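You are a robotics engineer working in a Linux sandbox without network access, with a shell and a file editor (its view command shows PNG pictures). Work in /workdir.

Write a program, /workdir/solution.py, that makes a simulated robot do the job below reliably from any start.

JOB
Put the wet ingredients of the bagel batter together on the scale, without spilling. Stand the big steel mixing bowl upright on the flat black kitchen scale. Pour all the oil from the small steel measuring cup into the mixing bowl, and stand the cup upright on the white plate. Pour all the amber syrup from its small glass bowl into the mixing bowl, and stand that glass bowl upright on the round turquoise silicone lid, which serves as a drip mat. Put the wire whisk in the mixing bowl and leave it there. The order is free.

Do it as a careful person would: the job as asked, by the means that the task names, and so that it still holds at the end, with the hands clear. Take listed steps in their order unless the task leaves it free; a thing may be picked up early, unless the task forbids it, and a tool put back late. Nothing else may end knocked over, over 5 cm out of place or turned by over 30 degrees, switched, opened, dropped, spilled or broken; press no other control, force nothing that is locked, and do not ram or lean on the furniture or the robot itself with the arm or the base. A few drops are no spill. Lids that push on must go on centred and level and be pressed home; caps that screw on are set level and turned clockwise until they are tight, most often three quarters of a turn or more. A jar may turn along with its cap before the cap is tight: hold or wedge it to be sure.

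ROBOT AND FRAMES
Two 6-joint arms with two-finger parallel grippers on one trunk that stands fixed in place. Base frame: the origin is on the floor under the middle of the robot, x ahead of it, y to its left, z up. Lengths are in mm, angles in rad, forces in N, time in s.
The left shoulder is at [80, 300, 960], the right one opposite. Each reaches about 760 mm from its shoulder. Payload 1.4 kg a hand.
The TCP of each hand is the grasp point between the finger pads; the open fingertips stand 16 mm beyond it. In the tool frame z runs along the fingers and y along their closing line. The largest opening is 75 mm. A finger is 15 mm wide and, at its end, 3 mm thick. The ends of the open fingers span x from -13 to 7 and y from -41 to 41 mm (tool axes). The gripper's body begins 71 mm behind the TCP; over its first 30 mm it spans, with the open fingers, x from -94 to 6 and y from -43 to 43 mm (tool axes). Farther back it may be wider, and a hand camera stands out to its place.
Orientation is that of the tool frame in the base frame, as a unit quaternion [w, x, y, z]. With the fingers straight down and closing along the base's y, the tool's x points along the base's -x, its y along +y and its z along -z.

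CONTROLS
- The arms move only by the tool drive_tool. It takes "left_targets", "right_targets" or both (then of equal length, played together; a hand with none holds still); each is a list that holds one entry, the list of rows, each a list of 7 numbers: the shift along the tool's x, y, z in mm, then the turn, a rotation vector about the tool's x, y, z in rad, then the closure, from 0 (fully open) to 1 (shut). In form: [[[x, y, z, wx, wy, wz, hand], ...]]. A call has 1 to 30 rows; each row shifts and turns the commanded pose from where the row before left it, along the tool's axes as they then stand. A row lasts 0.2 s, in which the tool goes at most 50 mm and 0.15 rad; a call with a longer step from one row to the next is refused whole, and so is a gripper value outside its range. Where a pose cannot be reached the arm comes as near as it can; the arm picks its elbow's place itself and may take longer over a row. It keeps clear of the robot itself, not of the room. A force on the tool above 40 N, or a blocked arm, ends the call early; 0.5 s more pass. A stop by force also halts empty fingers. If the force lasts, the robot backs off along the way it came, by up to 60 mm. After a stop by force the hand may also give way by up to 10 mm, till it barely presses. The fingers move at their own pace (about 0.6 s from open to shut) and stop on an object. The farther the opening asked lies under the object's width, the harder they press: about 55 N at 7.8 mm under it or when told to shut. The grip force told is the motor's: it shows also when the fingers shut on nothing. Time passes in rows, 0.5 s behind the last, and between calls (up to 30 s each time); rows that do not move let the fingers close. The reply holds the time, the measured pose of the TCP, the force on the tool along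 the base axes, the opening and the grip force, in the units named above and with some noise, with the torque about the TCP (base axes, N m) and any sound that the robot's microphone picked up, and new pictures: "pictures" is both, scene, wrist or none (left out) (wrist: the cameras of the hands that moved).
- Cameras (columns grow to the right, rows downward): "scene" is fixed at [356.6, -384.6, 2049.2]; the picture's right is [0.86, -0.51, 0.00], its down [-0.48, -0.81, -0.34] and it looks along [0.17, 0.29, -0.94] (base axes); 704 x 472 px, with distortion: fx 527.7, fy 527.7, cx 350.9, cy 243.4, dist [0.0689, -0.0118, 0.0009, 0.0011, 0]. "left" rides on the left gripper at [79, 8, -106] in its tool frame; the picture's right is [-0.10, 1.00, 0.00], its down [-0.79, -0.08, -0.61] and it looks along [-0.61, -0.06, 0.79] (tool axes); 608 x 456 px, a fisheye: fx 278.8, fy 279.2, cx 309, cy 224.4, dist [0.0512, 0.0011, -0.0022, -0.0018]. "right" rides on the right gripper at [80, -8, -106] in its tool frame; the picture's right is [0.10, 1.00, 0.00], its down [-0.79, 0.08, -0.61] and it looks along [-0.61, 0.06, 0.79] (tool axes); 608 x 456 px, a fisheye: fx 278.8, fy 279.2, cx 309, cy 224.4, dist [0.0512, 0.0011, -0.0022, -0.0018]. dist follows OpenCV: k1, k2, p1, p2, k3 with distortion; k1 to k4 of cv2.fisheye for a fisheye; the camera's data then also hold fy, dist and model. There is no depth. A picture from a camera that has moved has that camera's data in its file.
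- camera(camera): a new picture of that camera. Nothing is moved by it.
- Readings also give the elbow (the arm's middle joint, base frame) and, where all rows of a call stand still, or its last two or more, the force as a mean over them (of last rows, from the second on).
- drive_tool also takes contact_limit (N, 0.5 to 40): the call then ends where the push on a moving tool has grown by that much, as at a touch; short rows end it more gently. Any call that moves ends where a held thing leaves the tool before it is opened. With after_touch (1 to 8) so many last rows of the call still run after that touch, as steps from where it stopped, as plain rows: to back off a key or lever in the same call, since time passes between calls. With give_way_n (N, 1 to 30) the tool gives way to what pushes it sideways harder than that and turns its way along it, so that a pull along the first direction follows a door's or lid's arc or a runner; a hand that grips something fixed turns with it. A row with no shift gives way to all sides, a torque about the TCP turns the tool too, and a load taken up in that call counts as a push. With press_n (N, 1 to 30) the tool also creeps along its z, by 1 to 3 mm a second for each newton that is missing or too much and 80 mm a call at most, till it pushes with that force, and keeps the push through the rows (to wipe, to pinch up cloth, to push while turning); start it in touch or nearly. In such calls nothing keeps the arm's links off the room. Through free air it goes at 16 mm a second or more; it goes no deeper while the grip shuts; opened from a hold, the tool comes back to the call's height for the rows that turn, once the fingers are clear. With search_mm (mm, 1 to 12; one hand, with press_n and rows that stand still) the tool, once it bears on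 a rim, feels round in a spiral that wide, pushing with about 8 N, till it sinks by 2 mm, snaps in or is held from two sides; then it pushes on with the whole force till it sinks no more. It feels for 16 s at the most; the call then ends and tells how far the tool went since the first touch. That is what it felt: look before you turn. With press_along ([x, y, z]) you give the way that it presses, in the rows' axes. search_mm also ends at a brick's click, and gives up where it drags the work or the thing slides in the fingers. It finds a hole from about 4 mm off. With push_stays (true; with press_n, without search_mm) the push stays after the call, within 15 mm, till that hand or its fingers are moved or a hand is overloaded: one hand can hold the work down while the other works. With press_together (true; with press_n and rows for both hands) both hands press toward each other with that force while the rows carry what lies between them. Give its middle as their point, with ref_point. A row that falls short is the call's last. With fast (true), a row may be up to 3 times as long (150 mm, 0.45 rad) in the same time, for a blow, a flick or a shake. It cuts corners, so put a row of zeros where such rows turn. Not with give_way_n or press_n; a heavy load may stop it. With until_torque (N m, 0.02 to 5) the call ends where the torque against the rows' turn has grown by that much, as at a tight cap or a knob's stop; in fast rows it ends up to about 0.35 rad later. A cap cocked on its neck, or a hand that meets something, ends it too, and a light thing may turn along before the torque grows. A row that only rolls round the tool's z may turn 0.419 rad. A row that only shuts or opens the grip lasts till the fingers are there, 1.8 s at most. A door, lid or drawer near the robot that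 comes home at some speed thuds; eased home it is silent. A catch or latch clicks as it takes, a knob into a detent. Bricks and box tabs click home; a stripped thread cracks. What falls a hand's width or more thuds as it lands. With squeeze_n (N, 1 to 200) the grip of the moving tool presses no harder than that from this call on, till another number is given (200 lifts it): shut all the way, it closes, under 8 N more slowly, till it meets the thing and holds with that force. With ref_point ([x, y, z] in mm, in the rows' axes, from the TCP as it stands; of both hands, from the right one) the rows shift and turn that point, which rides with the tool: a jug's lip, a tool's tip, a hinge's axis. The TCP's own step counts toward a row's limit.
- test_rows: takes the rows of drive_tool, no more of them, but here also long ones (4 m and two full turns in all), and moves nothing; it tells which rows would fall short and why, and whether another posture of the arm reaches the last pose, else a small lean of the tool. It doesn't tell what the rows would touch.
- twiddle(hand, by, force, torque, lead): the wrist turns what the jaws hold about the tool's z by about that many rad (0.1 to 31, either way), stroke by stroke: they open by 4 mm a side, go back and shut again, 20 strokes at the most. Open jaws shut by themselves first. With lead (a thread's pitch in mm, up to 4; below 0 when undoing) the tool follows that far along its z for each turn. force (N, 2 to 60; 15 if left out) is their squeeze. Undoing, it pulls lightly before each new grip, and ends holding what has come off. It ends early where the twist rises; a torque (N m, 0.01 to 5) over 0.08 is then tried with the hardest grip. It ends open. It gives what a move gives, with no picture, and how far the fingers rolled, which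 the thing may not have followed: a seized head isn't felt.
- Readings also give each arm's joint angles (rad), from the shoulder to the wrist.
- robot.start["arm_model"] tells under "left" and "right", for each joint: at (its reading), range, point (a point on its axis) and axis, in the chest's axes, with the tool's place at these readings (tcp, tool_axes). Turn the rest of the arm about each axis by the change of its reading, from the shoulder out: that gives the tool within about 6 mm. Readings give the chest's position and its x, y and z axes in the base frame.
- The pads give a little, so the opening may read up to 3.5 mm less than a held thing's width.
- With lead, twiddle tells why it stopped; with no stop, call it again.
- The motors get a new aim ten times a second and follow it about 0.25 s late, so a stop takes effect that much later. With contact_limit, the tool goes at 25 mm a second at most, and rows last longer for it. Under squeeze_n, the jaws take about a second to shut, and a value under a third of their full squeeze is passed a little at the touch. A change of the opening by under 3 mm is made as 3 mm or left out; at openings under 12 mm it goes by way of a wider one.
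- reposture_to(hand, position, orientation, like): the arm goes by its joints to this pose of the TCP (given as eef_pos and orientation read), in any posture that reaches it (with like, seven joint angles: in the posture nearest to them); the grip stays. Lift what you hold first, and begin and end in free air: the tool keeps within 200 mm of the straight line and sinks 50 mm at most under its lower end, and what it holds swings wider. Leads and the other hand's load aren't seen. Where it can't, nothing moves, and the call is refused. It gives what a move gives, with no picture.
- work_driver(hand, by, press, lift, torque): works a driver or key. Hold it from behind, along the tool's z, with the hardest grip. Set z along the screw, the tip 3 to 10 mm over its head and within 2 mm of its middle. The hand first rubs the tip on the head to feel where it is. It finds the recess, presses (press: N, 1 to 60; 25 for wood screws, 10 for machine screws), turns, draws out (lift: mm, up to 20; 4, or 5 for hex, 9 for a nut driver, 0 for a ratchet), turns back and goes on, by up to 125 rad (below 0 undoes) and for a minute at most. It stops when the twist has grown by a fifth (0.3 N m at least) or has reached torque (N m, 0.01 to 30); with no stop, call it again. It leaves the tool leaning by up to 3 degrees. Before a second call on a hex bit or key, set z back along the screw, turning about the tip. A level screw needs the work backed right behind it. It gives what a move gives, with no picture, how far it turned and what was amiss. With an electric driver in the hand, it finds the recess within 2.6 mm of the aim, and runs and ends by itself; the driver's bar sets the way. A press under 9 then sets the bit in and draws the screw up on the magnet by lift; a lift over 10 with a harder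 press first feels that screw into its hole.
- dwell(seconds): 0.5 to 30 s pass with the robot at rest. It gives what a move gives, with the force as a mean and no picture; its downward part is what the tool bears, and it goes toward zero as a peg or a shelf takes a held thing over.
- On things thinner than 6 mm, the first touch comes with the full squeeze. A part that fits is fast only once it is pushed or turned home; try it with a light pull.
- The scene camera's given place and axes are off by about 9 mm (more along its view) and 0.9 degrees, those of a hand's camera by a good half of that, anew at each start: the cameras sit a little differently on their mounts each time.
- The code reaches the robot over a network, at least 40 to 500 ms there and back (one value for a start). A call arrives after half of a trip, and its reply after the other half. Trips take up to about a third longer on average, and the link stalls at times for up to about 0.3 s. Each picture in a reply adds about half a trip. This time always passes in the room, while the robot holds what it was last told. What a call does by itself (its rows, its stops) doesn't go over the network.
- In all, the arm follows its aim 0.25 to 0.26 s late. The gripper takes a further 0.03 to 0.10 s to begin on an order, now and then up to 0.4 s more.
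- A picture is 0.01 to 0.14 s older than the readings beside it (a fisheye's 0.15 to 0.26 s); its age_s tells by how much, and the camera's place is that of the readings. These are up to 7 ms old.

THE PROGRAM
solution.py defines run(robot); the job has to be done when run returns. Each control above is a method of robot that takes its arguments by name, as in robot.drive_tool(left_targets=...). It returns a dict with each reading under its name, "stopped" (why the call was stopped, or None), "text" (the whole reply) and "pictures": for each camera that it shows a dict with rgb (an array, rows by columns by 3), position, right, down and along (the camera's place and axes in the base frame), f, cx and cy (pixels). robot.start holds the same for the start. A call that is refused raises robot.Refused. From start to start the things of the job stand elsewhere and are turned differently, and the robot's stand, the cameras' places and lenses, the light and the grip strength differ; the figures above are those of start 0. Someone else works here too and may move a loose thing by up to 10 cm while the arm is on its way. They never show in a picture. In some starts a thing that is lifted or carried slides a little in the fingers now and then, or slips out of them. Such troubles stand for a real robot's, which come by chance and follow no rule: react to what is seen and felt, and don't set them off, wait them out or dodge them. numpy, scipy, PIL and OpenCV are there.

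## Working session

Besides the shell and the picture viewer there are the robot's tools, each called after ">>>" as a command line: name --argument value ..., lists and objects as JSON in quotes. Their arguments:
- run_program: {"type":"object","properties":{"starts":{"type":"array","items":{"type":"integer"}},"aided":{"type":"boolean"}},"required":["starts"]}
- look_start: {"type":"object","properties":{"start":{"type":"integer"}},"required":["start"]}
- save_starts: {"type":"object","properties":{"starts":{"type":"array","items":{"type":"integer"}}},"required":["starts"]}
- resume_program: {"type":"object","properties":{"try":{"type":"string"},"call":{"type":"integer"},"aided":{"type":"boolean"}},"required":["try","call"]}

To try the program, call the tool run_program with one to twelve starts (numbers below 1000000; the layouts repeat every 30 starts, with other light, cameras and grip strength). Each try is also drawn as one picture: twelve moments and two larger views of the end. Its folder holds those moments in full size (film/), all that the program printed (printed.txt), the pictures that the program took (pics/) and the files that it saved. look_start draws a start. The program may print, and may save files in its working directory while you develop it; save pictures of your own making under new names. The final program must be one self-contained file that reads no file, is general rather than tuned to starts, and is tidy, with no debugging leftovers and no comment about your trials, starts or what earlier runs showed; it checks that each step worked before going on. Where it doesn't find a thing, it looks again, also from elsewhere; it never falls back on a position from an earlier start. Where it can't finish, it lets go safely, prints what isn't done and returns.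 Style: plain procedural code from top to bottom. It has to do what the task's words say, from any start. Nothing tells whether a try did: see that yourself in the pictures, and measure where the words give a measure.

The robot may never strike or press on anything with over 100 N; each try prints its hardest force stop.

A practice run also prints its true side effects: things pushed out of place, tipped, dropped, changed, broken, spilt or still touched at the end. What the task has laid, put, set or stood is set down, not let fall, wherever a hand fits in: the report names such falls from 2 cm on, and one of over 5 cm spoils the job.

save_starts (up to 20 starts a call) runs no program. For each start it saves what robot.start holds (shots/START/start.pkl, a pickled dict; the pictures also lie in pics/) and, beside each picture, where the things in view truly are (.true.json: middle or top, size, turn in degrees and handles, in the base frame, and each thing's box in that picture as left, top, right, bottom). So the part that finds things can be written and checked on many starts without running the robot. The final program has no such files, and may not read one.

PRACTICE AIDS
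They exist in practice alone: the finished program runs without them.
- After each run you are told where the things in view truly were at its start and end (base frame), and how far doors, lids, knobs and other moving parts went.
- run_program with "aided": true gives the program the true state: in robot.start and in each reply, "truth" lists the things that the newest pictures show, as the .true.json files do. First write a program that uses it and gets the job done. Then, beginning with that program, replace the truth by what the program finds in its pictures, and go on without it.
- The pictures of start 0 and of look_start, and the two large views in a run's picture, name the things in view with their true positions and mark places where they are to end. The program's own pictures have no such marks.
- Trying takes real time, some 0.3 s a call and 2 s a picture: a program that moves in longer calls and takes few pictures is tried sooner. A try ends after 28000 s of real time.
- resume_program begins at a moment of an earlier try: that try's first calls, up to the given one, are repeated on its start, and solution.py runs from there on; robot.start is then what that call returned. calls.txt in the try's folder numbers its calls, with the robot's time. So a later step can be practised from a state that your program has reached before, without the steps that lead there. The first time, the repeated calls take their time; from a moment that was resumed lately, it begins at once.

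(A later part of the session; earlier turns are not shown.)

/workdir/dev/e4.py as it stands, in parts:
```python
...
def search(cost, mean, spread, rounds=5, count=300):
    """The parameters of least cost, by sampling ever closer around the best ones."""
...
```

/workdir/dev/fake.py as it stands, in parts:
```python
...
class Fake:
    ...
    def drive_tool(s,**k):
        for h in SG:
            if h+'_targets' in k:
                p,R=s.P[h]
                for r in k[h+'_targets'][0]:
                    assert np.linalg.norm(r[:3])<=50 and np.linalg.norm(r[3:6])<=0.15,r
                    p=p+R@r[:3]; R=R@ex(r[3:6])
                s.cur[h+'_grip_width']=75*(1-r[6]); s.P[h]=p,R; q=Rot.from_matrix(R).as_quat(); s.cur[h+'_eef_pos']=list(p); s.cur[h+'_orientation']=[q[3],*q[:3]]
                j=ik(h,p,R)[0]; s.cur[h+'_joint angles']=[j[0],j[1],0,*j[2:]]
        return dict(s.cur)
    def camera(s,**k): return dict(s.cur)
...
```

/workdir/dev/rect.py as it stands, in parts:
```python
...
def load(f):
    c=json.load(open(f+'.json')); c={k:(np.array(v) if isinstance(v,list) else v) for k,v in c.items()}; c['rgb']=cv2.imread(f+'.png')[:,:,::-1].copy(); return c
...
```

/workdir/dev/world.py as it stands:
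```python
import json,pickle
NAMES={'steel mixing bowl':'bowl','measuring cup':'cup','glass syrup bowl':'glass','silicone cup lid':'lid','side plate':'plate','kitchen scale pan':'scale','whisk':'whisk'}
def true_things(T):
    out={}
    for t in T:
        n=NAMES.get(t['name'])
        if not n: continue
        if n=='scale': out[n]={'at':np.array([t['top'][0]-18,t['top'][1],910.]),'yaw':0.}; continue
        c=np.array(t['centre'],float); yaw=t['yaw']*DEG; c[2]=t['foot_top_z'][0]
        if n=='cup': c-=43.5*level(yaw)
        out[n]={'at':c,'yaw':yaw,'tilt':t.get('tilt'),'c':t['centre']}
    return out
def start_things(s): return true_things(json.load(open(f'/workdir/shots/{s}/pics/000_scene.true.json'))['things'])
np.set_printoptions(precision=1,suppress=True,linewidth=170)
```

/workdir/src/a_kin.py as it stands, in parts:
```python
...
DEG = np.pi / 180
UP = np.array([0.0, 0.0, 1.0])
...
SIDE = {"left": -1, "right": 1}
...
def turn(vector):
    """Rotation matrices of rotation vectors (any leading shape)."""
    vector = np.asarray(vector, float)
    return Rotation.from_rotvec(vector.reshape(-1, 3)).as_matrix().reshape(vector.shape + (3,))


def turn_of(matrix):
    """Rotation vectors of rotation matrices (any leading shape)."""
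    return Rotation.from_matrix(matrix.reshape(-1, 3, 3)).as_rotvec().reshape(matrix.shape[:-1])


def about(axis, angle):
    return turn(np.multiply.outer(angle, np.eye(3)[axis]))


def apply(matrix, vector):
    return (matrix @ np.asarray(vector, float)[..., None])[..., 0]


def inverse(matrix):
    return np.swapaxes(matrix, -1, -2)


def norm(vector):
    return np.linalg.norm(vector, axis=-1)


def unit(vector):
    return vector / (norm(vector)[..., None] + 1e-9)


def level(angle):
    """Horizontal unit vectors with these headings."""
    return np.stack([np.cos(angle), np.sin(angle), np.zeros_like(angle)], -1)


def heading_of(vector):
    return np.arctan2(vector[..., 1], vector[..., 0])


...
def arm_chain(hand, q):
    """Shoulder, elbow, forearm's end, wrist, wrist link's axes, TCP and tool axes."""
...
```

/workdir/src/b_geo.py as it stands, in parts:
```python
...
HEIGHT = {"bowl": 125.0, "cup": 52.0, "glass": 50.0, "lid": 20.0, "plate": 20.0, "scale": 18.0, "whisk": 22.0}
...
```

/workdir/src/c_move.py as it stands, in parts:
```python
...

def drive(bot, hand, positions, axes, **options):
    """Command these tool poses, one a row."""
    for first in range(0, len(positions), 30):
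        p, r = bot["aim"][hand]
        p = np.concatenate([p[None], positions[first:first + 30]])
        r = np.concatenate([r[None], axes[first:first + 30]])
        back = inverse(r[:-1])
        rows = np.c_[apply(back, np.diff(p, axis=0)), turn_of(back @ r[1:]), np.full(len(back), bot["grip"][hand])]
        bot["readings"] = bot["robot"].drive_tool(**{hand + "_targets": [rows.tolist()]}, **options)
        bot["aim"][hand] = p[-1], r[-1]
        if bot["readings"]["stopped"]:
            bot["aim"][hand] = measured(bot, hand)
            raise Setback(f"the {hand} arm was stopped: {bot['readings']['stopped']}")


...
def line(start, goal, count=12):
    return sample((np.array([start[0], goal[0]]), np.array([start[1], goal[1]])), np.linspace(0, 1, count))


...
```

```bash
cd /workdir; cat > src/d_cam.py <<'EOF'


# ---------------------------------------------------------------- pictures
# A view is a picture's dict with "axes" (right, down, along as columns) and "lab" added.


def view_of(picture):
    axes = np.array([picture["right"], picture["down"], picture["along"]], float).T
    lab = cv2.cvtColor(cv2.GaussianBlur(np.asarray(picture["rgb"], np.float32) / 255, (0, 0), 0.7), cv2.COLOR_RGB2Lab)
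    return dict(picture, position=np.array(picture["position"], float), axes=turn(turn_of(axes)), lab=lab)


def pixels(view, points):
    """Where points of the base frame show in the picture."""
    x, y, z = np.moveaxis((points - view["position"]) @ view["axes"], -1, 0)
    k = view["dist"]
    if view["model"] == "fisheye":
        radial = np.hypot(x, y) + 1e-9
        angle = np.arctan2(radial, z)
        scale = angle * np.polyval([*k[3::-1], 1], angle**2) / radial
        u, v = x * scale, y * scale
    else:
        x, y = x / z, y / z
        square = x * x + y * y
        scale = np.polyval([k[4], k[1], k[0], 1], np.minimum(square, 2)) + 2 * (k[2] * y + k[3] * x)
        u, v = x * scale + k[3] * square, y * scale + k[2] * square
    return np.stack([view["cx"] + view["f"] * u, view["cy"] + view["fy"] * v], -1)


def fisheye_rays(view, spots):
    """Directions, in the camera's axes, of pixels of a hand camera."""
    flat = (spots - [view["cx"], view["cy"]]) / [view["f"], view["fy"]]
    radial = norm(flat) + 1e-9
    angle = radial
    for _ in range(6):
        angle = radial / np.polyval([*view["dist"][3::-1], 1], angle**2)
    return np.concatenate([flat * (np.sin(angle) / radial)[..., None], np.cos(angle)[..., None]], -1)


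def read_at(image, spots):
    """The image's values at pixel places (any leading shape)."""
    flat = spots.reshape(-1, 2).astype(np.float32)
    padded = np.pad(flat, ((0, -len(flat) % 512), (0, 0))).reshape(-1, 512, 2)
    values = cv2.remap(image, padded, None, cv2.INTER_LINEAR, borderMode=cv2.BORDER_REPLICATE)
    return values.reshape((-1,) + image.shape[2:])[:len(flat)].reshape(spots.shape[:-1] + image.shape[2:])


def room_turn(view):
    """The turn that squares a hand camera's axes with the room's straight edges."""
    light = view["lab"][..., 0]
    across, down = (cv2.Sobel(light, cv2.CV_32F, *order, scale=1 / 8) for order in ((1, 0), (0, 1)))
    xx, yy, xy = (cv2.GaussianBlur(p, (0, 0), 3) for p in (across * across, down * down, across * down))
    contrast = np.hypot(xx - yy, 2 * xy)
    straight = (contrast > 0.93 * (xx + yy)) & (contrast > 0.3) & (across**2 + down**2 > xx + yy)
    straight[230:, 110:500] = False
    row, column = np.nonzero(straight)
    spots = np.c_[column, row].astype(float)
    tangent = level(np.arctan2(2 * xy, xx - yy)[straight] / 2 + np.pi / 2)[:, :2]
    rays = fisheye_rays(view, spots) @ view["axes"].T
    normals = unit(np.cross(rays, fisheye_rays(view, spots + tangent) @ view["axes"].T))
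    inside = norm(spots - [view["cx"], view["cy"]]) < 295
    rays, normals = rays[inside], normals[inside]
    fix = np.eye(3)
    for width in np.repeat([5, 3.5, 2.5, 1.5, 1], 4) * DEG:
        n, lever = normals @ fix.T, np.sqrt(1.01 - (rays @ fix.T)**2)
        weight = np.exp(-0.5 * (n / lever / width)**2)
        weight = (weight**2 / (weight.sum(1, keepdims=True) + 0.05) / lever**2).ravel()
        slope = np.cross(n[:, None], np.eye(3)).reshape(-1, 3)
        normal = slope.T @ (slope * weight[:, None]) + 10 * np.eye(3)
        fix = turn(-np.linalg.solve(normal, slope.T @ (weight * n.ravel()) + 10 * turn_of(fix))) @ fix
    return fix
EOF
cat > dev/lib.py <<'EOF'
import glob,sys,os,time
for f in sorted(glob.glob('/workdir/src/*.py')): exec(compile(open(f).read(),f,'exec'))
exec(open('/workdir/dev/world.py').read())
np.set_printoptions(precision=1,suppress=True,linewidth=170)
def logs(run): return pickle.load(open(glob.glob(f'/workdir/runs/{run:03d}_*/log.pkl')[0],'rb'))
def start(s): return pickle.load(open(f'/workdir/shots/{s}/start.pkl','rb'))
def canvas(view,k=1): return cv2.resize(np.ascontiguousarray(view['rgb'][...,::-1]),None,fx=k,fy=k,interpolation=cv2.INTER_CUBIC)
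def dots(im,view,P,col,k=1):
    for u,v in pixels(view,P).reshape(-1,2):
        if abs(u)<3000 and abs(v)<3000: cv2.circle(im,(int(round((u+.5)*k-.5)),int(round((v+.5)*k-.5))),0 if k==1 else 1,col,-1)
def ring(at,r,z,n=90): return at+UP*z+r*level(np.linspace(0,2*np.pi,n,endpoint=False))
def montage(ims,n,out='/workdir/dev/m0.png'):
    ims=list(ims)
    while len(ims)%n: ims.append(np.zeros_like(ims[0]))
    cv2.imwrite(out,np.vstack([np.hstack(ims[i:i+n]) for i in range(0,len(ims),n)]))
def label(im,t): im=np.ascontiguousarray(im); cv2.putText(im,t,(4,14),0,0.5,(0,0,255),1); return im
EOF
cat > dev/t6.py <<'EOF'
exec(open('/workdir/dev/lib.py').read())
for run in (9,10):
  for tag,cam,rd,r in logs(run):
    if cam=='scene': continue
    v=view_of(r['pictures'][cam]); t=time.time(); E=room_turn(v); q=np.array(rd[cam+'_joint angles'])[[0,1,3,4,5,6]]
    link=arm_chain(cam,q)[4]
    print(run,f'{tag:12s}',cam,turn_of(E)/DEG,'in plane frame',about(2,-SIDE[cam]*q[0])@turn_of(E)/DEG,'q',(q/DEG).round(),round(time.time()-t,2))
EOF
python3 dev/t6.py
```

```text
9 bowl pre     right [ 2.1  0.4 -0.5] in plane frame [ 1.6  1.4 -0.5] q [-32.  -1.  99.  28.  86.   9.] 0.06
9 bowl at      right [ 1.4  0.4 -3.3] in plane frame [ 1.   1.1 -3.3] q [-32.  -2. 112.  15.  86.   9.] 0.03
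9 bowl shut    right [ 1.3  0.7 -3.1] in plane frame [ 0.7  1.3 -3.1] q [-32.  -1. 112.  15.  87.   8.] 0.04
9 bowl lift    right [-0.3  0.9  0.3] in plane frame [-0.7  0.6  0.3] q [-33.  -2. 102.  26.  87.   9.] 0.03
9 bowl down    right [-7.2 -4.9 -6.1] in plane frame [-8.3 -2.3 -6.1] q [ 19.  22.  86.  14. 115.  32.] 0.04
9 bowl open    right [-5.6 -2.6 -6.3] in plane frame [-6.1 -0.7 -6.3] q [ 19.  22.  85.  15. 115.  33.] 0.04
9 bowl left    right [ 1.  -3.4 -0.4] in plane frame [-0.1 -3.6 -0.4] q [ 19.  28.  58.  43. 116.  32.] 0.05
9 glass pre    right [ 1.6 -3.1  0.3] in plane frame [ 1.4 -3.1  0.3] q [ 3. 50. 45. 28. 85.  5.] 0.04
9 glass at     right [ 0.7  1.5 -3.6] in plane frame [ 0.7  1.5 -3.6] q [ 3. 48. 58. 16. 85.  5.] 0.05
9 glass shut   right [-1.3  0.  -8.9] in plane frame [-1.3  0.1 -8.9] q [ 3. 48. 58. 16. 85.  5.] 0.05
9 glass lift   right [1.2 5.3 0.7] in plane frame [1.5 5.2 0.7] q [ 3. 49. 45. 29. 85.  5.] 0.04
9 cup pre      left [-2.5  1.6  1.7] in plane frame [-2.8  0.9  1.7] q [ 15.  47.  50.  30. 114.  19.] 0.04
9 cup at       left [-2.7  2.4  3.8] in plane frame [-3.2  1.6  3.8] q [ 15.  46.  62.  18. 114.  19.] 0.06
9 cup shut     left [-1.9  2.4  4.3] in plane frame [-2.4  1.8  4.3] q [ 15.  45.  62.  19. 114.  19.] 0.04
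9 cup lift     left [-2.4  1.7  3. ] in plane frame [-2.8  1.   3. ] q [ 14.  47.  49.  31. 113.  19.] 0.04
10 bowl pre     right [ 1.8  0.5 -0.1] in plane frame [ 1.2  1.4 -0.1] q [-32.  -2.  99.  28.  87.   9.] 0.06
10 bowl at      right [ 1.5  0.7 -3.6] in plane frame [ 0.9  1.4 -3.6] q [-32.  -2. 113.  14.  87.   9.] 0.04
10 bowl shut    right [ 1.3  0.6 -4.4] in plane frame [ 0.8  1.2 -4.4] q [-32.  -2. 113.  15.  87.   8.] 0.03
10 bowl lift    right [-0.3  0.9 -3.1] in plane frame [-0.7  0.6 -3.1] q [-33.  -3. 103.  25.  87.   9.] 0.03
10 bowl down    right [-9.3 -3.4 -6.1] in plane frame [-9.9 -0.2 -6.1] q [ 19.  22.  87.  14. 115.  32.] 0.03
10 bowl open    right [-5.7 -4.2 -5.6] in plane frame [-6.7 -2.2 -5.6] q [ 19.  22.  85.  16. 116.  33.] 0.04
10 bowl left    right [ 0.9 -2.5 -0.5] in plane frame [ 0.  -2.6 -0.5] q [ 19.  28.  58.  43. 116.  32.] 0.04
10 glass pre    right [ 1.1 -3.2  0.1] in plane frame [ 0.9 -3.2  0.1] q [ 3. 49. 45. 28. 85.  5.] 0.05
10 glass at     right [ 0.9  1.8 -5. ] in plane frame [ 1.   1.8 -5. ] q [ 3. 48. 59. 16. 85.  5.] 0.05
10 glass shut   right [-2.   1.5 -4.6] in plane frame [-1.9  1.6 -4.6] q [ 3. 48. 59. 16. 84.  5.] 0.05
10 glass lift   right [ 0.5 -3.4  2.7] in plane frame [ 0.4 -3.4  2.7] q [ 3. 50. 44. 30. 85.  5.] 0.04
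10 glass 20     right [-0.1 -4.3 -0.9] in plane frame [-1.6 -4.  -0.9] q [ 21.  45.  39.  38. 113.  -1.] 0.06
10 glass 30     right [ 3.3  2.2 -0.9] in plane frame [ 3.9  0.7 -0.9] q [ 23.  47.  37.  36. 121.  -9.] 0.05
10 glass 38     right [2.5 1.5 0.8] in plane frame [2.9 0.3 0.8] q [ 25.  48.  36.  34. 127. -15.] 0.06
10 glass 45     right [2.6 1.9 1.3] in plane frame [3.2 0.4 1.3] q [ 27.  49.  38.  29. 132. -22.] 0.06
10 glass 55     right [ 1.3  1.5 -0.1] in plane frame [ 1.9  0.6 -0.1] q [ 30.  49.  43.  19. 138. -33.] 0.06
10 glass 65     right [1.8 2.9 0.2] in plane frame [3.1 1.5 0.2] q [ 32.  50.  46.   7. 143. -47.] 0.05
10 glass 75     right [ 0.1 -2.7  1.3] in plane frame [-1.4 -2.3  1.3] q [ 34.  51.  50.  -6. 146. -62.] 0.05
10 glass 85     right [-0.1 -3.6  2.4] in plane frame [-2.2 -2.9  2.4] q [ 35.  54.  51. -18. 148. -78.] 0.04
10 glass 95     right [2.2 1.8 0.3] in plane frame [2.8 0.1 0.3] q [ 36.  58.  47. -28. 149. -94.] 0.05
10 glass 95     right [2.2 2.1 0.2] in plane frame [3.  0.3 0.2] q [ 36.  58.  47. -28. 149. -94.] 0.04
10 glass 105    right [ 3.   2.4 -1.1] in plane frame [ 3.8  0.2 -1.1] q [  36.   55.   58.  -38.  138. -104.] 0.05
10 glass 105    right [ 2.6  2.1 -0.1] in plane frame [ 3.3  0.2 -0.1] q [  36.   55.   58.  -38.  138. -104.] 0.04
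10 glass 115    right [2.2 1.6 1.2] in plane frame [2.7 0.1 1.2] q [  34.   46.   75.  -47.  121. -110.] 0.05
10 glass 115    right [1.9 3.6 1.4] in plane frame [3.5 1.9 1.4] q [  34.   46.   75.  -47.  121. -110.] 0.05
10 glass back   right [-4.1 -1.7 -1.6] in plane frame [-4.4 -0.4 -1.6] q [ 17.  43.  43.  39. 102.  15.] 0.04
10 cup pre      left [-1.7  1.4  3.4] in plane frame [-2.   1.   3.4] q [ 15.  45.  50.  32. 114.  19.] 0.04
10 cup at       left [-2.5  1.9  4.4] in plane frame [-2.9  1.1  4.4] q [ 15.  44.  63.  20. 114.  19.] 0.05
10 cup shut     left [-1.6  1.9  4.8] in plane frame [-2.1  1.4  4.8] q [ 15.  44.  63.  20. 114.  19.] 0.04
10 cup lift     left [-2.2  1.3  1.4] in plane frame [-2.5  0.7  1.4] q [ 15.  45.  50.  31. 114.  19.] 0.04
```

```bash
cd /workdir; cat > dev/t6.py <<'EOF'
exec(open('/workdir/dev/lib.py').read())
exec(open('/workdir/dev/e4.py').read())
def room_turn(view,dbg=None):
    grey = cv2.cvtColor(view["rgb"], cv2.COLOR_RGB2GRAY)
    ends = cv2.createLineSegmentDetector(scale=0.8, quant=1.0).detect(grey)[0].reshape(-1, 2, 2)
    middle, length = ends.mean(1), norm(ends[:, 0] - ends[:, 1])
    on_hand = (middle[:, 1] > 175) & (np.abs(middle[:, 0] - view["cx"]) < 60+(middle[:, 1]-175))&(np.abs(middle[:, 0] - view["cx"]) < 175)
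    keep = (length > 14) & ~on_hand & (norm(middle - [view["cx"], view["cy"]]) < 295)
    rays = fisheye_rays(view, ends[keep]) @ view["axes"].T
    normals, middles = unit(np.cross(rays[:, 0], rays[:, 1])), unit(rays.sum(1))
    width = np.sqrt(1.01 - middles**2) * (0.3 * DEG + 0.35 / length[keep, None])
    def cost(turns, soft):
        miss = (normals @ inverse(turn(turns)) / (width + soft))**2
        return -(np.exp(-0.5 * miss.min(-1)) * np.sqrt(length[keep])).sum(-1) + 2*(norm(turns) / (3 * DEG))**2
    x = search(lambda t: cost(t, 0.7*DEG), np.zeros(3), np.full(3, 4 * DEG), 3, 600)[0]
    x,c = search(lambda t: cost(t, 0), x, np.full(3, 1 * DEG), 4, 200)
    if dbg is not None:
        m=(normals @ inverse(turn(x)) / width)**2
        for e,mm in zip(ends[keep],m):
            cv2.line(dbg,tuple(e[0].astype(int)),tuple(e[1].astype(int)),[(0,0,255),(0,255,0),(255,0,0)][mm.argmin()] if mm.min()<4 else (0,255,255),1)
    return turn(x),c
ims=[]
for run in (9,10):
  for tag,cam,rd,r in logs(run):
    if cam=='scene': continue
    v=view_of(r['pictures'][cam]); t=time.time(); im=canvas(v); E,c=room_turn(v,im); q=np.array(rd[cam+'_joint angles'])[[0,1,3,4,5,6]]
    if run==9 and tag in('bowl pre','bowl left','glass pre','glass at','glass lift','cup pre'): ims.append(label(im[::-1,::-1],tag))
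    print(run,f'{tag:12s}',cam,'in plane frame',about(2,-SIDE[cam]*q[0])@turn_of(E)/DEG,round(c),round(time.time()-t,2))
montage(ims,3)
EOF
python3 dev/t6.py
```

```text
9 bowl pre     right in plane frame [ 2.5  2.  -2.5] -327 0.06
9 bowl at      right in plane frame [ 0.8  0.9 -3. ] -176 0.04
9 bowl shut    right in plane frame [ 1.4  1.3 -2.3] -208 0.04
9 bowl lift    right in plane frame [ 1.   1.3 -2.8] -200 0.04
9 bowl down    right in plane frame [ 3.4  0.  -1.9] -82 0.05
9 bowl open    right in plane frame [-5.3 -7.4 -3.7] -99 0.05
9 bowl left    right in plane frame [ 1.4  1.4 -0.8] -192 0.06
9 glass pre    right in plane frame [0.8 0.9 1.6] -194 0.06
9 glass at     right in plane frame [2.1 3.4 1.8] -275 0.08
9 glass shut   right in plane frame [ 1.6  2.3 -3.2] -268 0.08
9 glass lift   right in plane frame [ 2.3  5.3 -0.9] -195 0.06
9 cup pre      left in plane frame [-3.1  1.9  3.1] -336 0.08
9 cup at       left in plane frame [-3.4  1.5  3.4] -377 0.09
9 cup shut     left in plane frame [-1.7  1.6  4.3] -337 0.08
9 cup lift     left in plane frame [-3.1  1.5  3.8] -329 0.07
10 bowl pre     right in plane frame [ 2.5  2.  -2.1] -352 0.06
10 bowl at      right in plane frame [ 1.2  0.9 -2.6] -205 0.04
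10 bowl shut    right in plane frame [ 0.2  0.2 -3.4] -209 0.05
10 bowl lift    right in plane frame [-0.3  0.2 -3. ] -189 0.04
10 bowl down    right in plane frame [-1.6  2.2 -2.1] -90 0.04
10 bowl open    right in plane frame [-3.8  2.5 -2.1] -111 0.05
10 bowl left    right in plane frame [ 2.1  0.1 -2.5] -149 0.05
10 glass pre    right in plane frame [ 3.   3.7 -0.4] -211 0.06
10 glass at     right in plane frame [ 2.2  2.6 -1.7] -292 0.08
10 glass shut   right in plane frame [ 1.8  1.2 -7.1] -286 0.08
10 glass lift   right in plane frame [-0.1  0.5 -3.6] -211 0.06
10 glass 20     right in plane frame [-3.2 -3.2  3.9] -208 0.05
10 glass 30     right in plane frame [ 2.2  0.5 -1.9] -245 0.05
10 glass 38     right in plane frame [ 1.8  0.3 -0.5] -231 0.06
10 glass 45     right in plane frame [ 1.6  0.4 -0.2] -198 0.06
10 glass 55     right in plane frame [-1.7 -1.7  2.8] -160 0.05
10 glass 65     right in plane frame [-2.3 -1.6  5.9] -165 0.05
10 glass 75     right in plane frame [-4.4 -2.2  5.7] -152 0.04
10 glass 85     right in plane frame [-3.3 -4.   4.9] -127 0.04
10 glass 95     right in plane frame [-3.9 -5.   4.4] -138 0.04
10 glass 95     right in plane frame [ 0.5 -4.  -2.2] -146 0.04
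10 glass 105    right in plane frame [ 3.  -0.2 -1.8] -164 0.04
10 glass 105    right in plane frame [ 1.9 -0.8 -0.1] -157 0.04
10 glass 115    right in plane frame [3.  1.1 1.1] -164 0.05
10 glass 115    right in plane frame [2.7 0.9 1.2] -159 0.05
10 glass back   right in plane frame [-3.8 -2.3 -9.7] -135 0.04
10 cup pre      left in plane frame [-2.8  1.5  3.6] -351 0.07
10 cup at       left in plane frame [-3.5  1.5  3.7] -351 0.08
10 cup shut     left in plane frame [-3.8  1.4  3.6] -411 0.08
10 cup lift     left in plane frame [-2.6  1.8  3.2] -315 0.07
```

View /workdir/dev/m0.png

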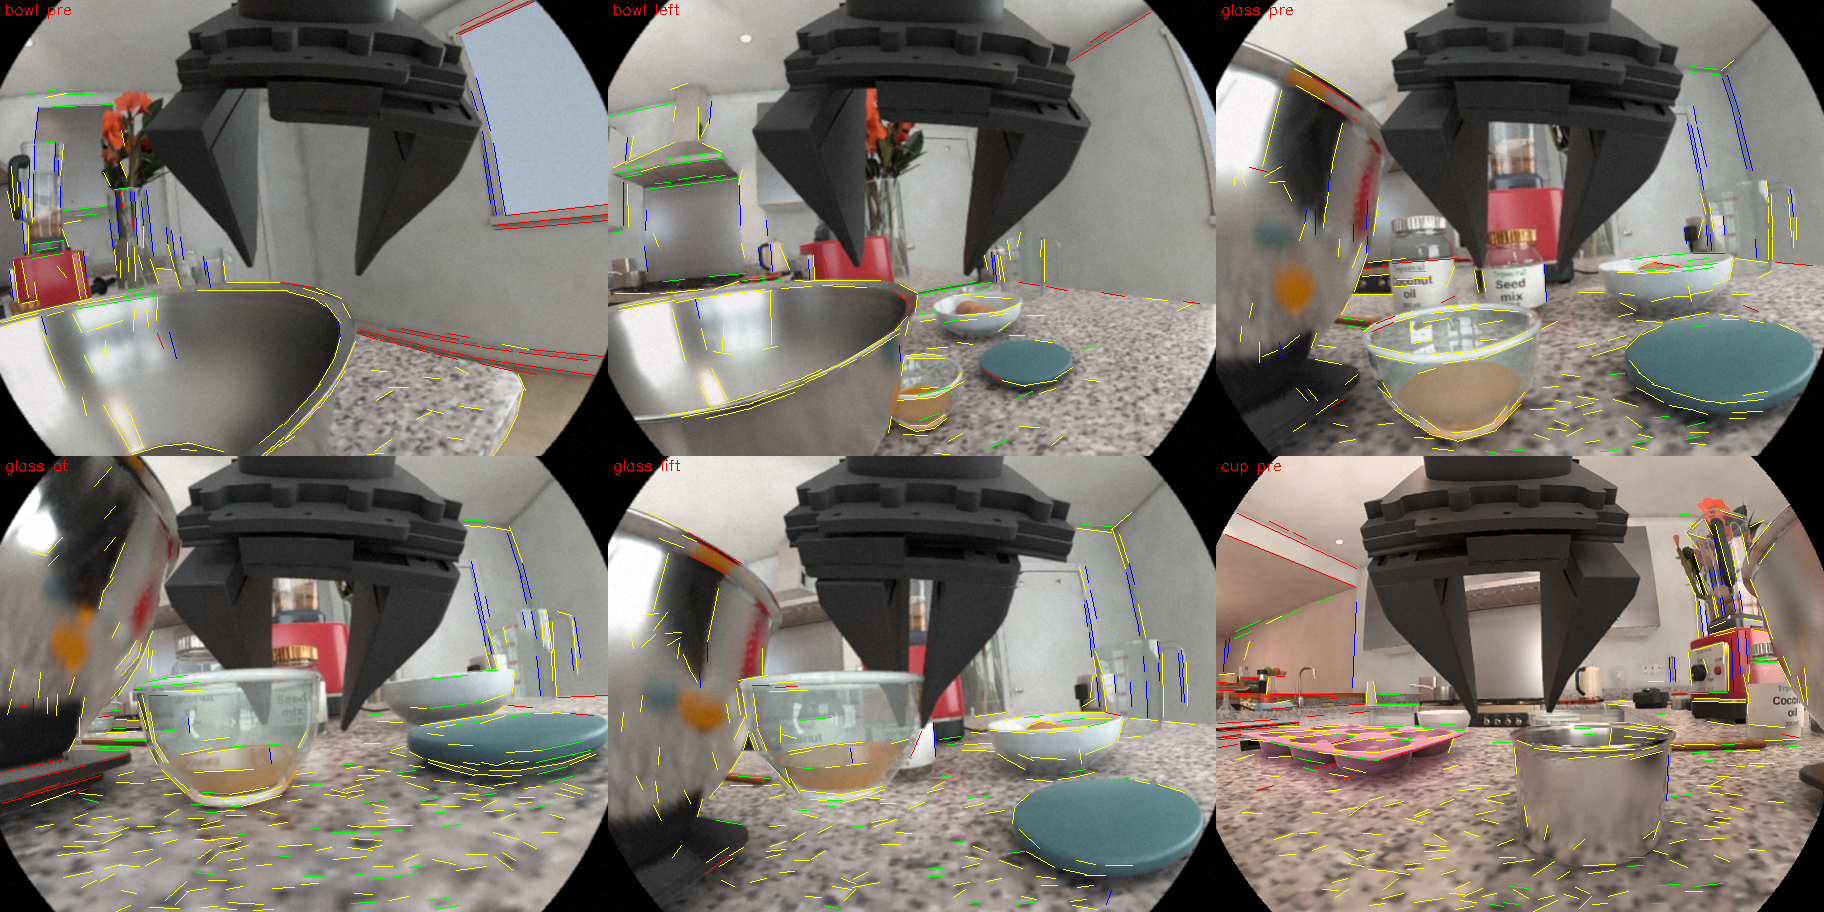

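```bash
cd /workdir; python3 - <<'EOF'
import re
s=open('src/d_cam.py').read()
s=s[:s.index('def fisheye_rays')]+s[s.index('def read_at'):s.index('def room_turn')].rstrip()+'\n'
open('src/d_cam.py','w').write(s)
EOF
cat > dev/t7.py <<'EOF'
exec(open('/workdir/dev/lib.py').read())
ims=[]
for s in map(int,sys.argv[1:]):
    v=view_of(start(s)['pictures']['scene']); y0=start_things(s)['scale']['at'][1]
    X,Y=np.meshgrid(np.arange(900,350,-1.4),np.arange(y0+520,y0-560,-1.4),indexing='ij')
    im=read_at(np.ascontiguousarray(v['rgb'][...,::-1]),pixels(v,np.stack([X,Y,0*X+925],-1)))
    ims.append(label(im,str(s)))
montage(ims,2)
EOF
python3 dev/t7.py 0 1 5 6 9 13 20 27
```

```text
(no output)
```

View /workdir/dev/m0.png

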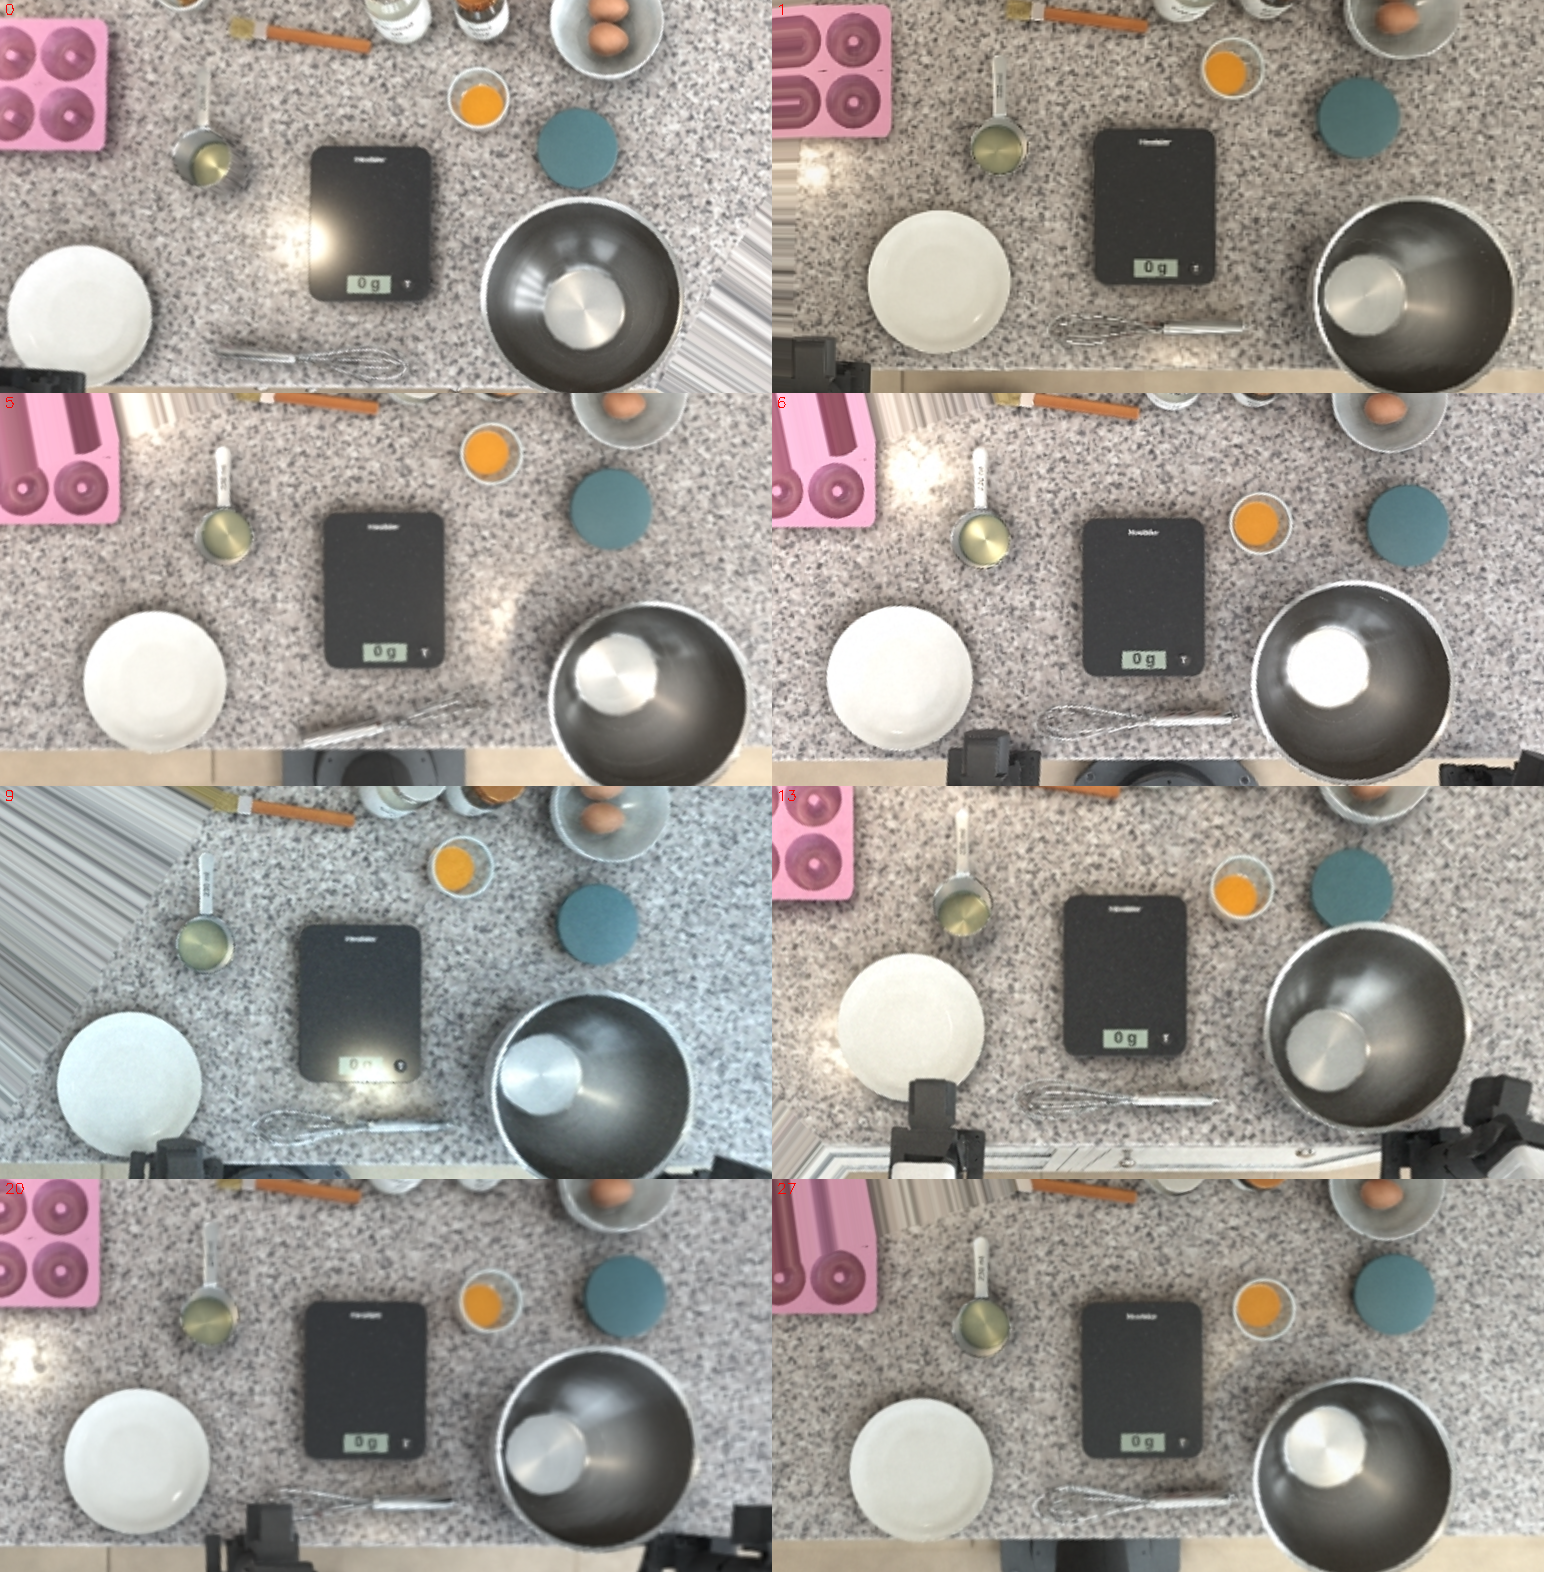

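```bash
cd /workdir; cat > src/e_fit.py <<'EOF'


# ---------------------------------------------------------------- fitting outlines

RIM = {"bowl": (126.0, 122.0, 3.0), "cup": (37.6, 50.6, 1.4), "glass": (40.0, 48.0, 2.0),
       "lid": (53.0, 16.0, 4.0), "plate": (97.0, 17.5, 2.5)}
FLANK = {"cup": np.array([[35.2, 4], [36.2, 46]]),
         "glass": np.array([[23, 2], [30.5, 10], [35.5, 19], [38.5, 29], [40.3, 43]]),
         "bowl": np.array([[76, 19], [100, 45], [114, 75], [120.5, 110]])}
ARC = 6


def search(cost, mean, spread, rounds=5, count=300):
    """The parameters of least cost and that cost, by sampling ever closer around the best ones."""
    rng = np.random.default_rng(0)
    best = np.array([mean], float)
    for _ in range(rounds):
        tried = np.vstack([best, best[rng.integers(len(best), size=count)] + spread * rng.standard_normal((count, len(mean)))])
        costs = cost(tried)
        best = tried[np.argsort(costs)[:count // 20]]
        spread = 0.55 * np.asarray(spread)
    return best[0], costs.min()


def outline(name, eye):
    """Arcs of a round thing's outline in its own frame, for each eye (eyes x arcs x points x 3)."""
    radius, height, tube = RIM[name]
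    facing = heading_of(eye)[:, None, None]
    around = facing + np.linspace(0, 2 * np.pi, 12 * ARC, endpoint=False).reshape(12, ARC)
    rim = radius * level(around) + height * UP
    aside = unit(np.cross(level(around + np.pi / 2), rim - eye[:, None, None]))
    arcs = [rim + tube * aside] + ([rim - tube * aside] if name in FLANK else [])
    if name in FLANK:
        z = np.linspace(FLANK[name][0, 1], FLANK[name][-1, 1], 2 * ARC)
        r = np.interp(z, FLANK[name][:, 1], FLANK[name][:, 0])
        graze = np.arccos(np.clip((r - np.gradient(r, z) * (z - eye[:, 2:])) / norm(eye[:, :2])[:, None], -1, 1))
        for side in (1, -1):
            flank = r[:, None] * level(facing[:, 0] + side * graze) + z[:, None] * UP
            arcs += [flank.reshape(-1, 2, ARC, 3)] * 2
    return np.concatenate(arcs, 1)


def slopes_of(view, blur):
    smooth = cv2.GaussianBlur(view["lab"], (0, 0), blur) * np.float32([1, 1.5, 1.5]) * np.float32(blur + 1)
    return [cv2.Sobel(smooth, cv2.CV_32F, *order, scale=1 / 8) for order in ((1, 0), (0, 1))]


def edge_strength(view, slopes, arcs):
    """How clearly and evenly the picture changes across each arc, from 0 to 1."""
    spots = pixels(view, arcs)
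    tangent = unit(np.gradient(spots, axis=-2)).astype(np.float32)
    across, down = (read_at(slope, spots) for slope in slopes)
    over = across * tangent[..., 1:] - down * tangent[..., :1]
    along = across * tangent[..., :1] + down * tangent[..., 1:]
    signal = norm(over.mean(-2))
    noise = np.sqrt((over.var(-2) + (along**2).mean(-2)).sum(-1))
    size = np.array(view["lab"].shape[1::-1])
    shown = ((spots > 2) & (spots < size - 3)).all((-1, -2))
    return np.where(shown, signal / (signal + noise + 3), 0.25)


def outline_score(view, slopes, name, at, axes):
    arcs = outline(name, apply(inverse(axes), view["position"] - at))
    return edge_strength(view, slopes, at[:, None, None] + arcs @ inverse(axes)[:, None]).mean(-1)


def fit_pose(view, name, at, axes, spread, lean):
    """Place, axes and score of a round thing that is expected about here, in a hand camera's view."""
    middle = HEIGHT[name] * axes[:, 2]
    limits = np.r_[spread, lean, lean]

    def pose(x):
        turned = turn(x[..., 3:] @ axes.T[:2]) @ axes
        return at + middle + x[..., :3] - HEIGHT[name] * turned[..., 2], turned

    x = np.zeros(5)
    for blur, share, count in ((2.5, 0.9, 1200), (0.8, 0.15, 300)):
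        slopes = slopes_of(view, blur)
        x, cost = search(lambda x: 0.004 * ((x / limits)**2).sum(-1) - outline_score(view, slopes, name, *pose(x)), x, share * limits, 5, count)
    return *pose(x), -cost
EOF
cat > dev/t8.py <<'EOF'
exec(open('/workdir/dev/lib.py').read())
def show(v,name,at,A,k=2,size=(420,330)):
    im=canvas(v,k); P=at+outline(name,(A.T@(v['position']-at))[None])[0]@A.T; dots(im,v,P,(0,0,255),k)
    c=pixels(v,at+A[:,2]*HEIGHT[name]/2)*k
    if name=='bowl': return cv2.resize(im,size)[::-1,::-1]
    return cv2.getRectSubPix(im,size,tuple(map(float,c)))[::-1,::-1]
if __name__=='__main__':
  ims=[]
  for run in (9,10):
    for tag,cam,rd,r in logs(run):
      name,what=tag.split()[:2] if ' ' in tag else (0,0)
      if cam=='scene' or what not in('pre','at','lift'): continue
      v=view_of(r['pictures'][cam]); T=true_things(r['truth'])[name]; t=time.time()
      at,A,sc=fit_pose(v,name,T['at']+[12,-15,0],np.eye(3),np.array([20,20,12.]),4*DEG)
      print(run,tag,at-T['at'],turn_of(A)/DEG,round(sc,3),round(time.time()-t,2))
      if run==9 or name!='bowl' and what!='at': ims.append(label(show(v,name,at,A),tag))
  montage(ims[:12],4)
EOF
python3 dev/t8.py
```

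```text
9 bowl pre [ 30.8 -37.7  -6.9] [-1.  -2.2  0. ] 0.318 0.83
9 bowl at [ -9.  -21.1  -3.5] [-4.   5.6  0. ] 0.227 0.63
9 bowl lift [ -3.7 -22.2  -0.8] [-5.4  3.8  0. ] 0.237 0.63
9 glass pre [ -4.9 -10.6   4.3] [-2.3 -2.6  0. ] 0.502 0.64
9 glass at [31.2 -5.9 14.4] [ 1.8 -8.2  0. ] 0.482 0.64
9 glass lift [31.   4.5 15.5] [ 2.3 -7.2  0. ] 0.477 0.63
9 cup pre [ 26.5 -11.    7.3] [-0.4 -2.9  0. ] 0.379 0.66
9 cup at [31.5 -6.7 26.7] [ 3.8 -9.4  0. ] 0.414 0.65
9 cup lift [20.8 -2.3 24.2] [ 2.6 -9.2  0. ] 0.438 0.66
10 bowl pre [ 26.  -31.9  -5. ] [-1.1 -1.7  0. ] 0.329 0.68
10 bowl at [ -7.7 -21.7  -4.7] [-4.   5.9  0. ] 0.226 0.66
10 bowl lift [ -6.4 -14.1   6. ] [-2.1  2.6  0. ] 0.251 0.52
10 glass pre [ -4.4 -10.4   3.8] [-2.2 -2.8  0. ] 0.504 0.49
10 glass at [45.2  1.  18.5] [ 2.6 -9.   0. ] 0.466 0.53
10 glass lift [ 5.  -4.1 10.1] [-1.3 -7.2  0. ] 0.512 0.63
10 cup pre [-4.6  1.8 12.7] [ 1.9 -1.3  0. ] 0.443 0.52
10 cup at [ 44.3 -13.6  20.5] [ 0.8 -3.6  0. ] 0.437 0.49
10 cup lift [ 47.1 -14.   23.9] [ 1.1 -7.4  0. ] 0.485 0.61
```

View /workdir/dev/m0.png

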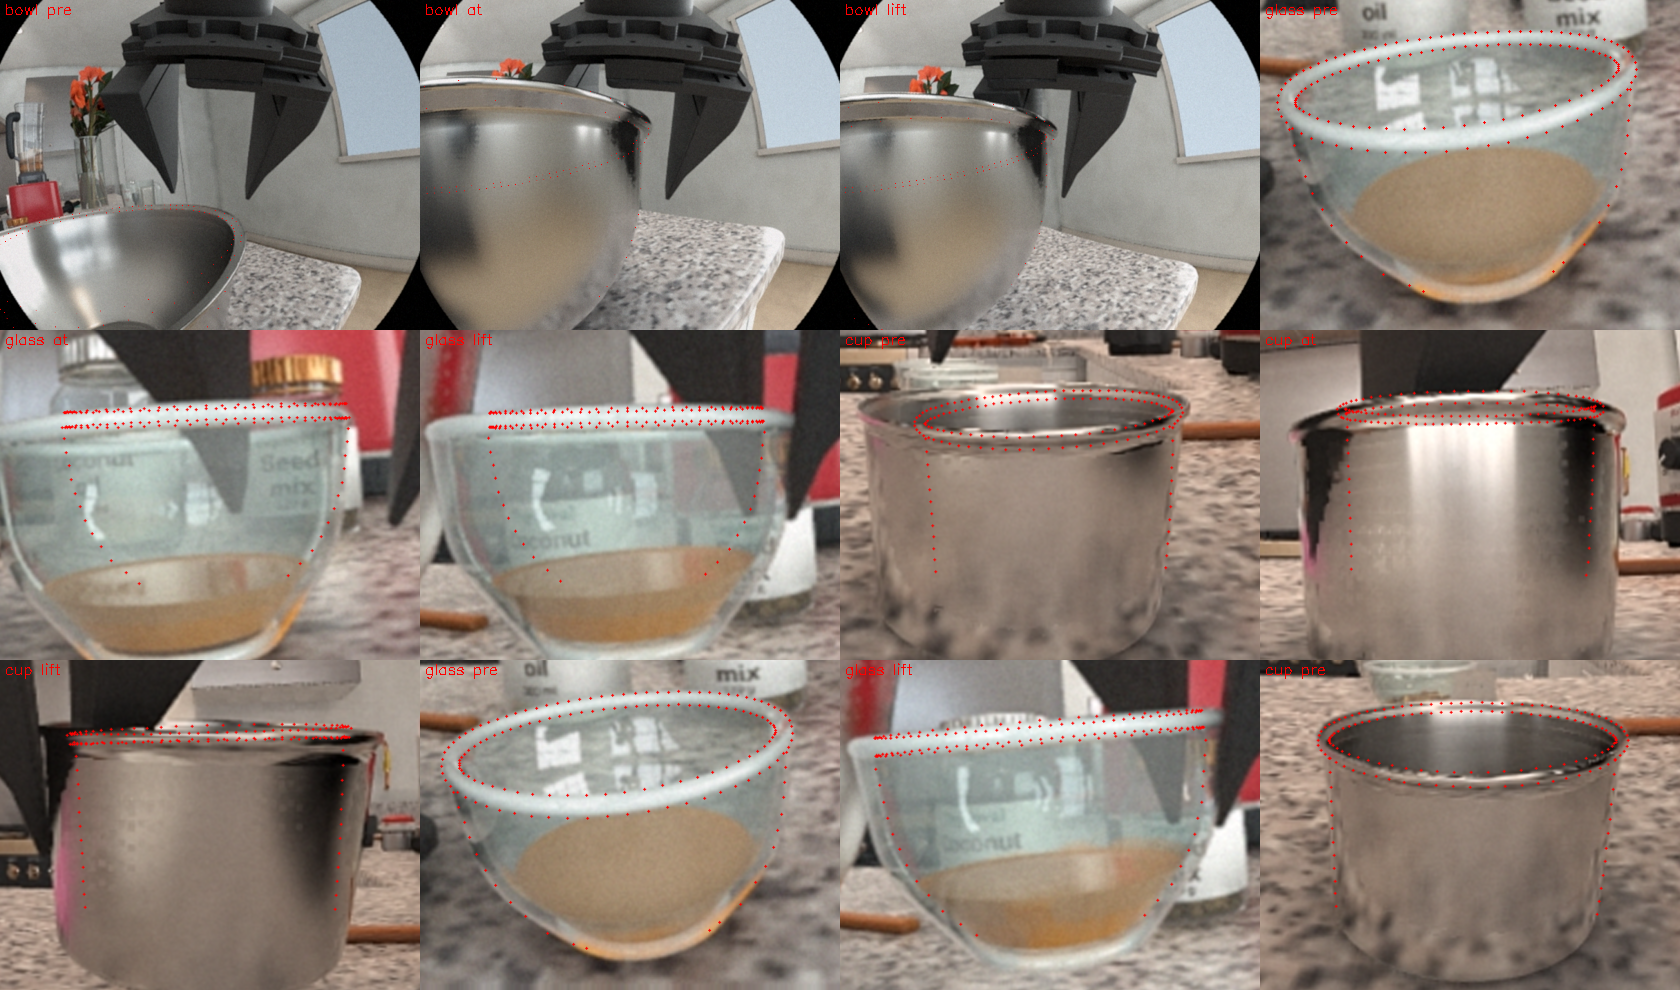

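```bash
cd /workdir; cat > dev/t9.py <<'EOF'
exec(open('/workdir/dev/lib.py').read())
def pose_of(r,h):
    w,x,y,z=r[h+'_orientation']; return np.array(r[h+'_eef_pos']),Rotation.from_quat([x,y,z,w]).as_matrix()
def edges(w,t0=2.5,t1=0.3,t2=0.45,k=15,x0=6,x1=-4,s1=0.7,tip=16):
    out=[]
    for s in (1,-1):
        for b in (np.linspace(1,13,6),np.linspace(19,34,6),np.linspace(36,52,6)):
            out.append(np.c_[x0+0.1*b,s*(w/2+t0+t1*np.minimum(b,k)+t2*np.maximum(b-k,0)),tip-b])
            out.append(np.c_[x1-s1*b,s*(w/2+0*b),tip-b])
    return np.array(out)
if __name__=='__main__':
  ims=[]
  for s in (0,1,2,4,5,6):
    r=start(s)
    for h in SIDE:
        v=view_of(r['pictures'][h]); p,R=pose_of(r,h); im=canvas(v,2); im=(255*(im/255)**0.6).astype(np.uint8); dots(im,v,p+edges(75)@R.T,(0,0,255),2)
        ims.append(label(im[330:690,330:930][::-1,::-1],f'{s}{h}')); 
    print(s,R.T@(v['position']-p),v['f'],v['cx'],v['cy'])
  montage(ims[:9],3)
EOF
python3 dev/t9.py
```

```text
0 [  79.4   -6.7 -106.4] 278.8 309.0 224.4
1 [  78.8   -7.4 -106.6] 278.8 309.0 224.4
2 [  78.9   -8.5 -106.3] 278.8 309.0 224.4
4 [  79.7   -6.7 -106.1] 278.8 309.0 224.4
5 [  80.3   -8.6 -106.1] 278.8 309.0 224.4
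6 [  80.4   -7.7 -106.1] 278.8 309.0 224.4
```

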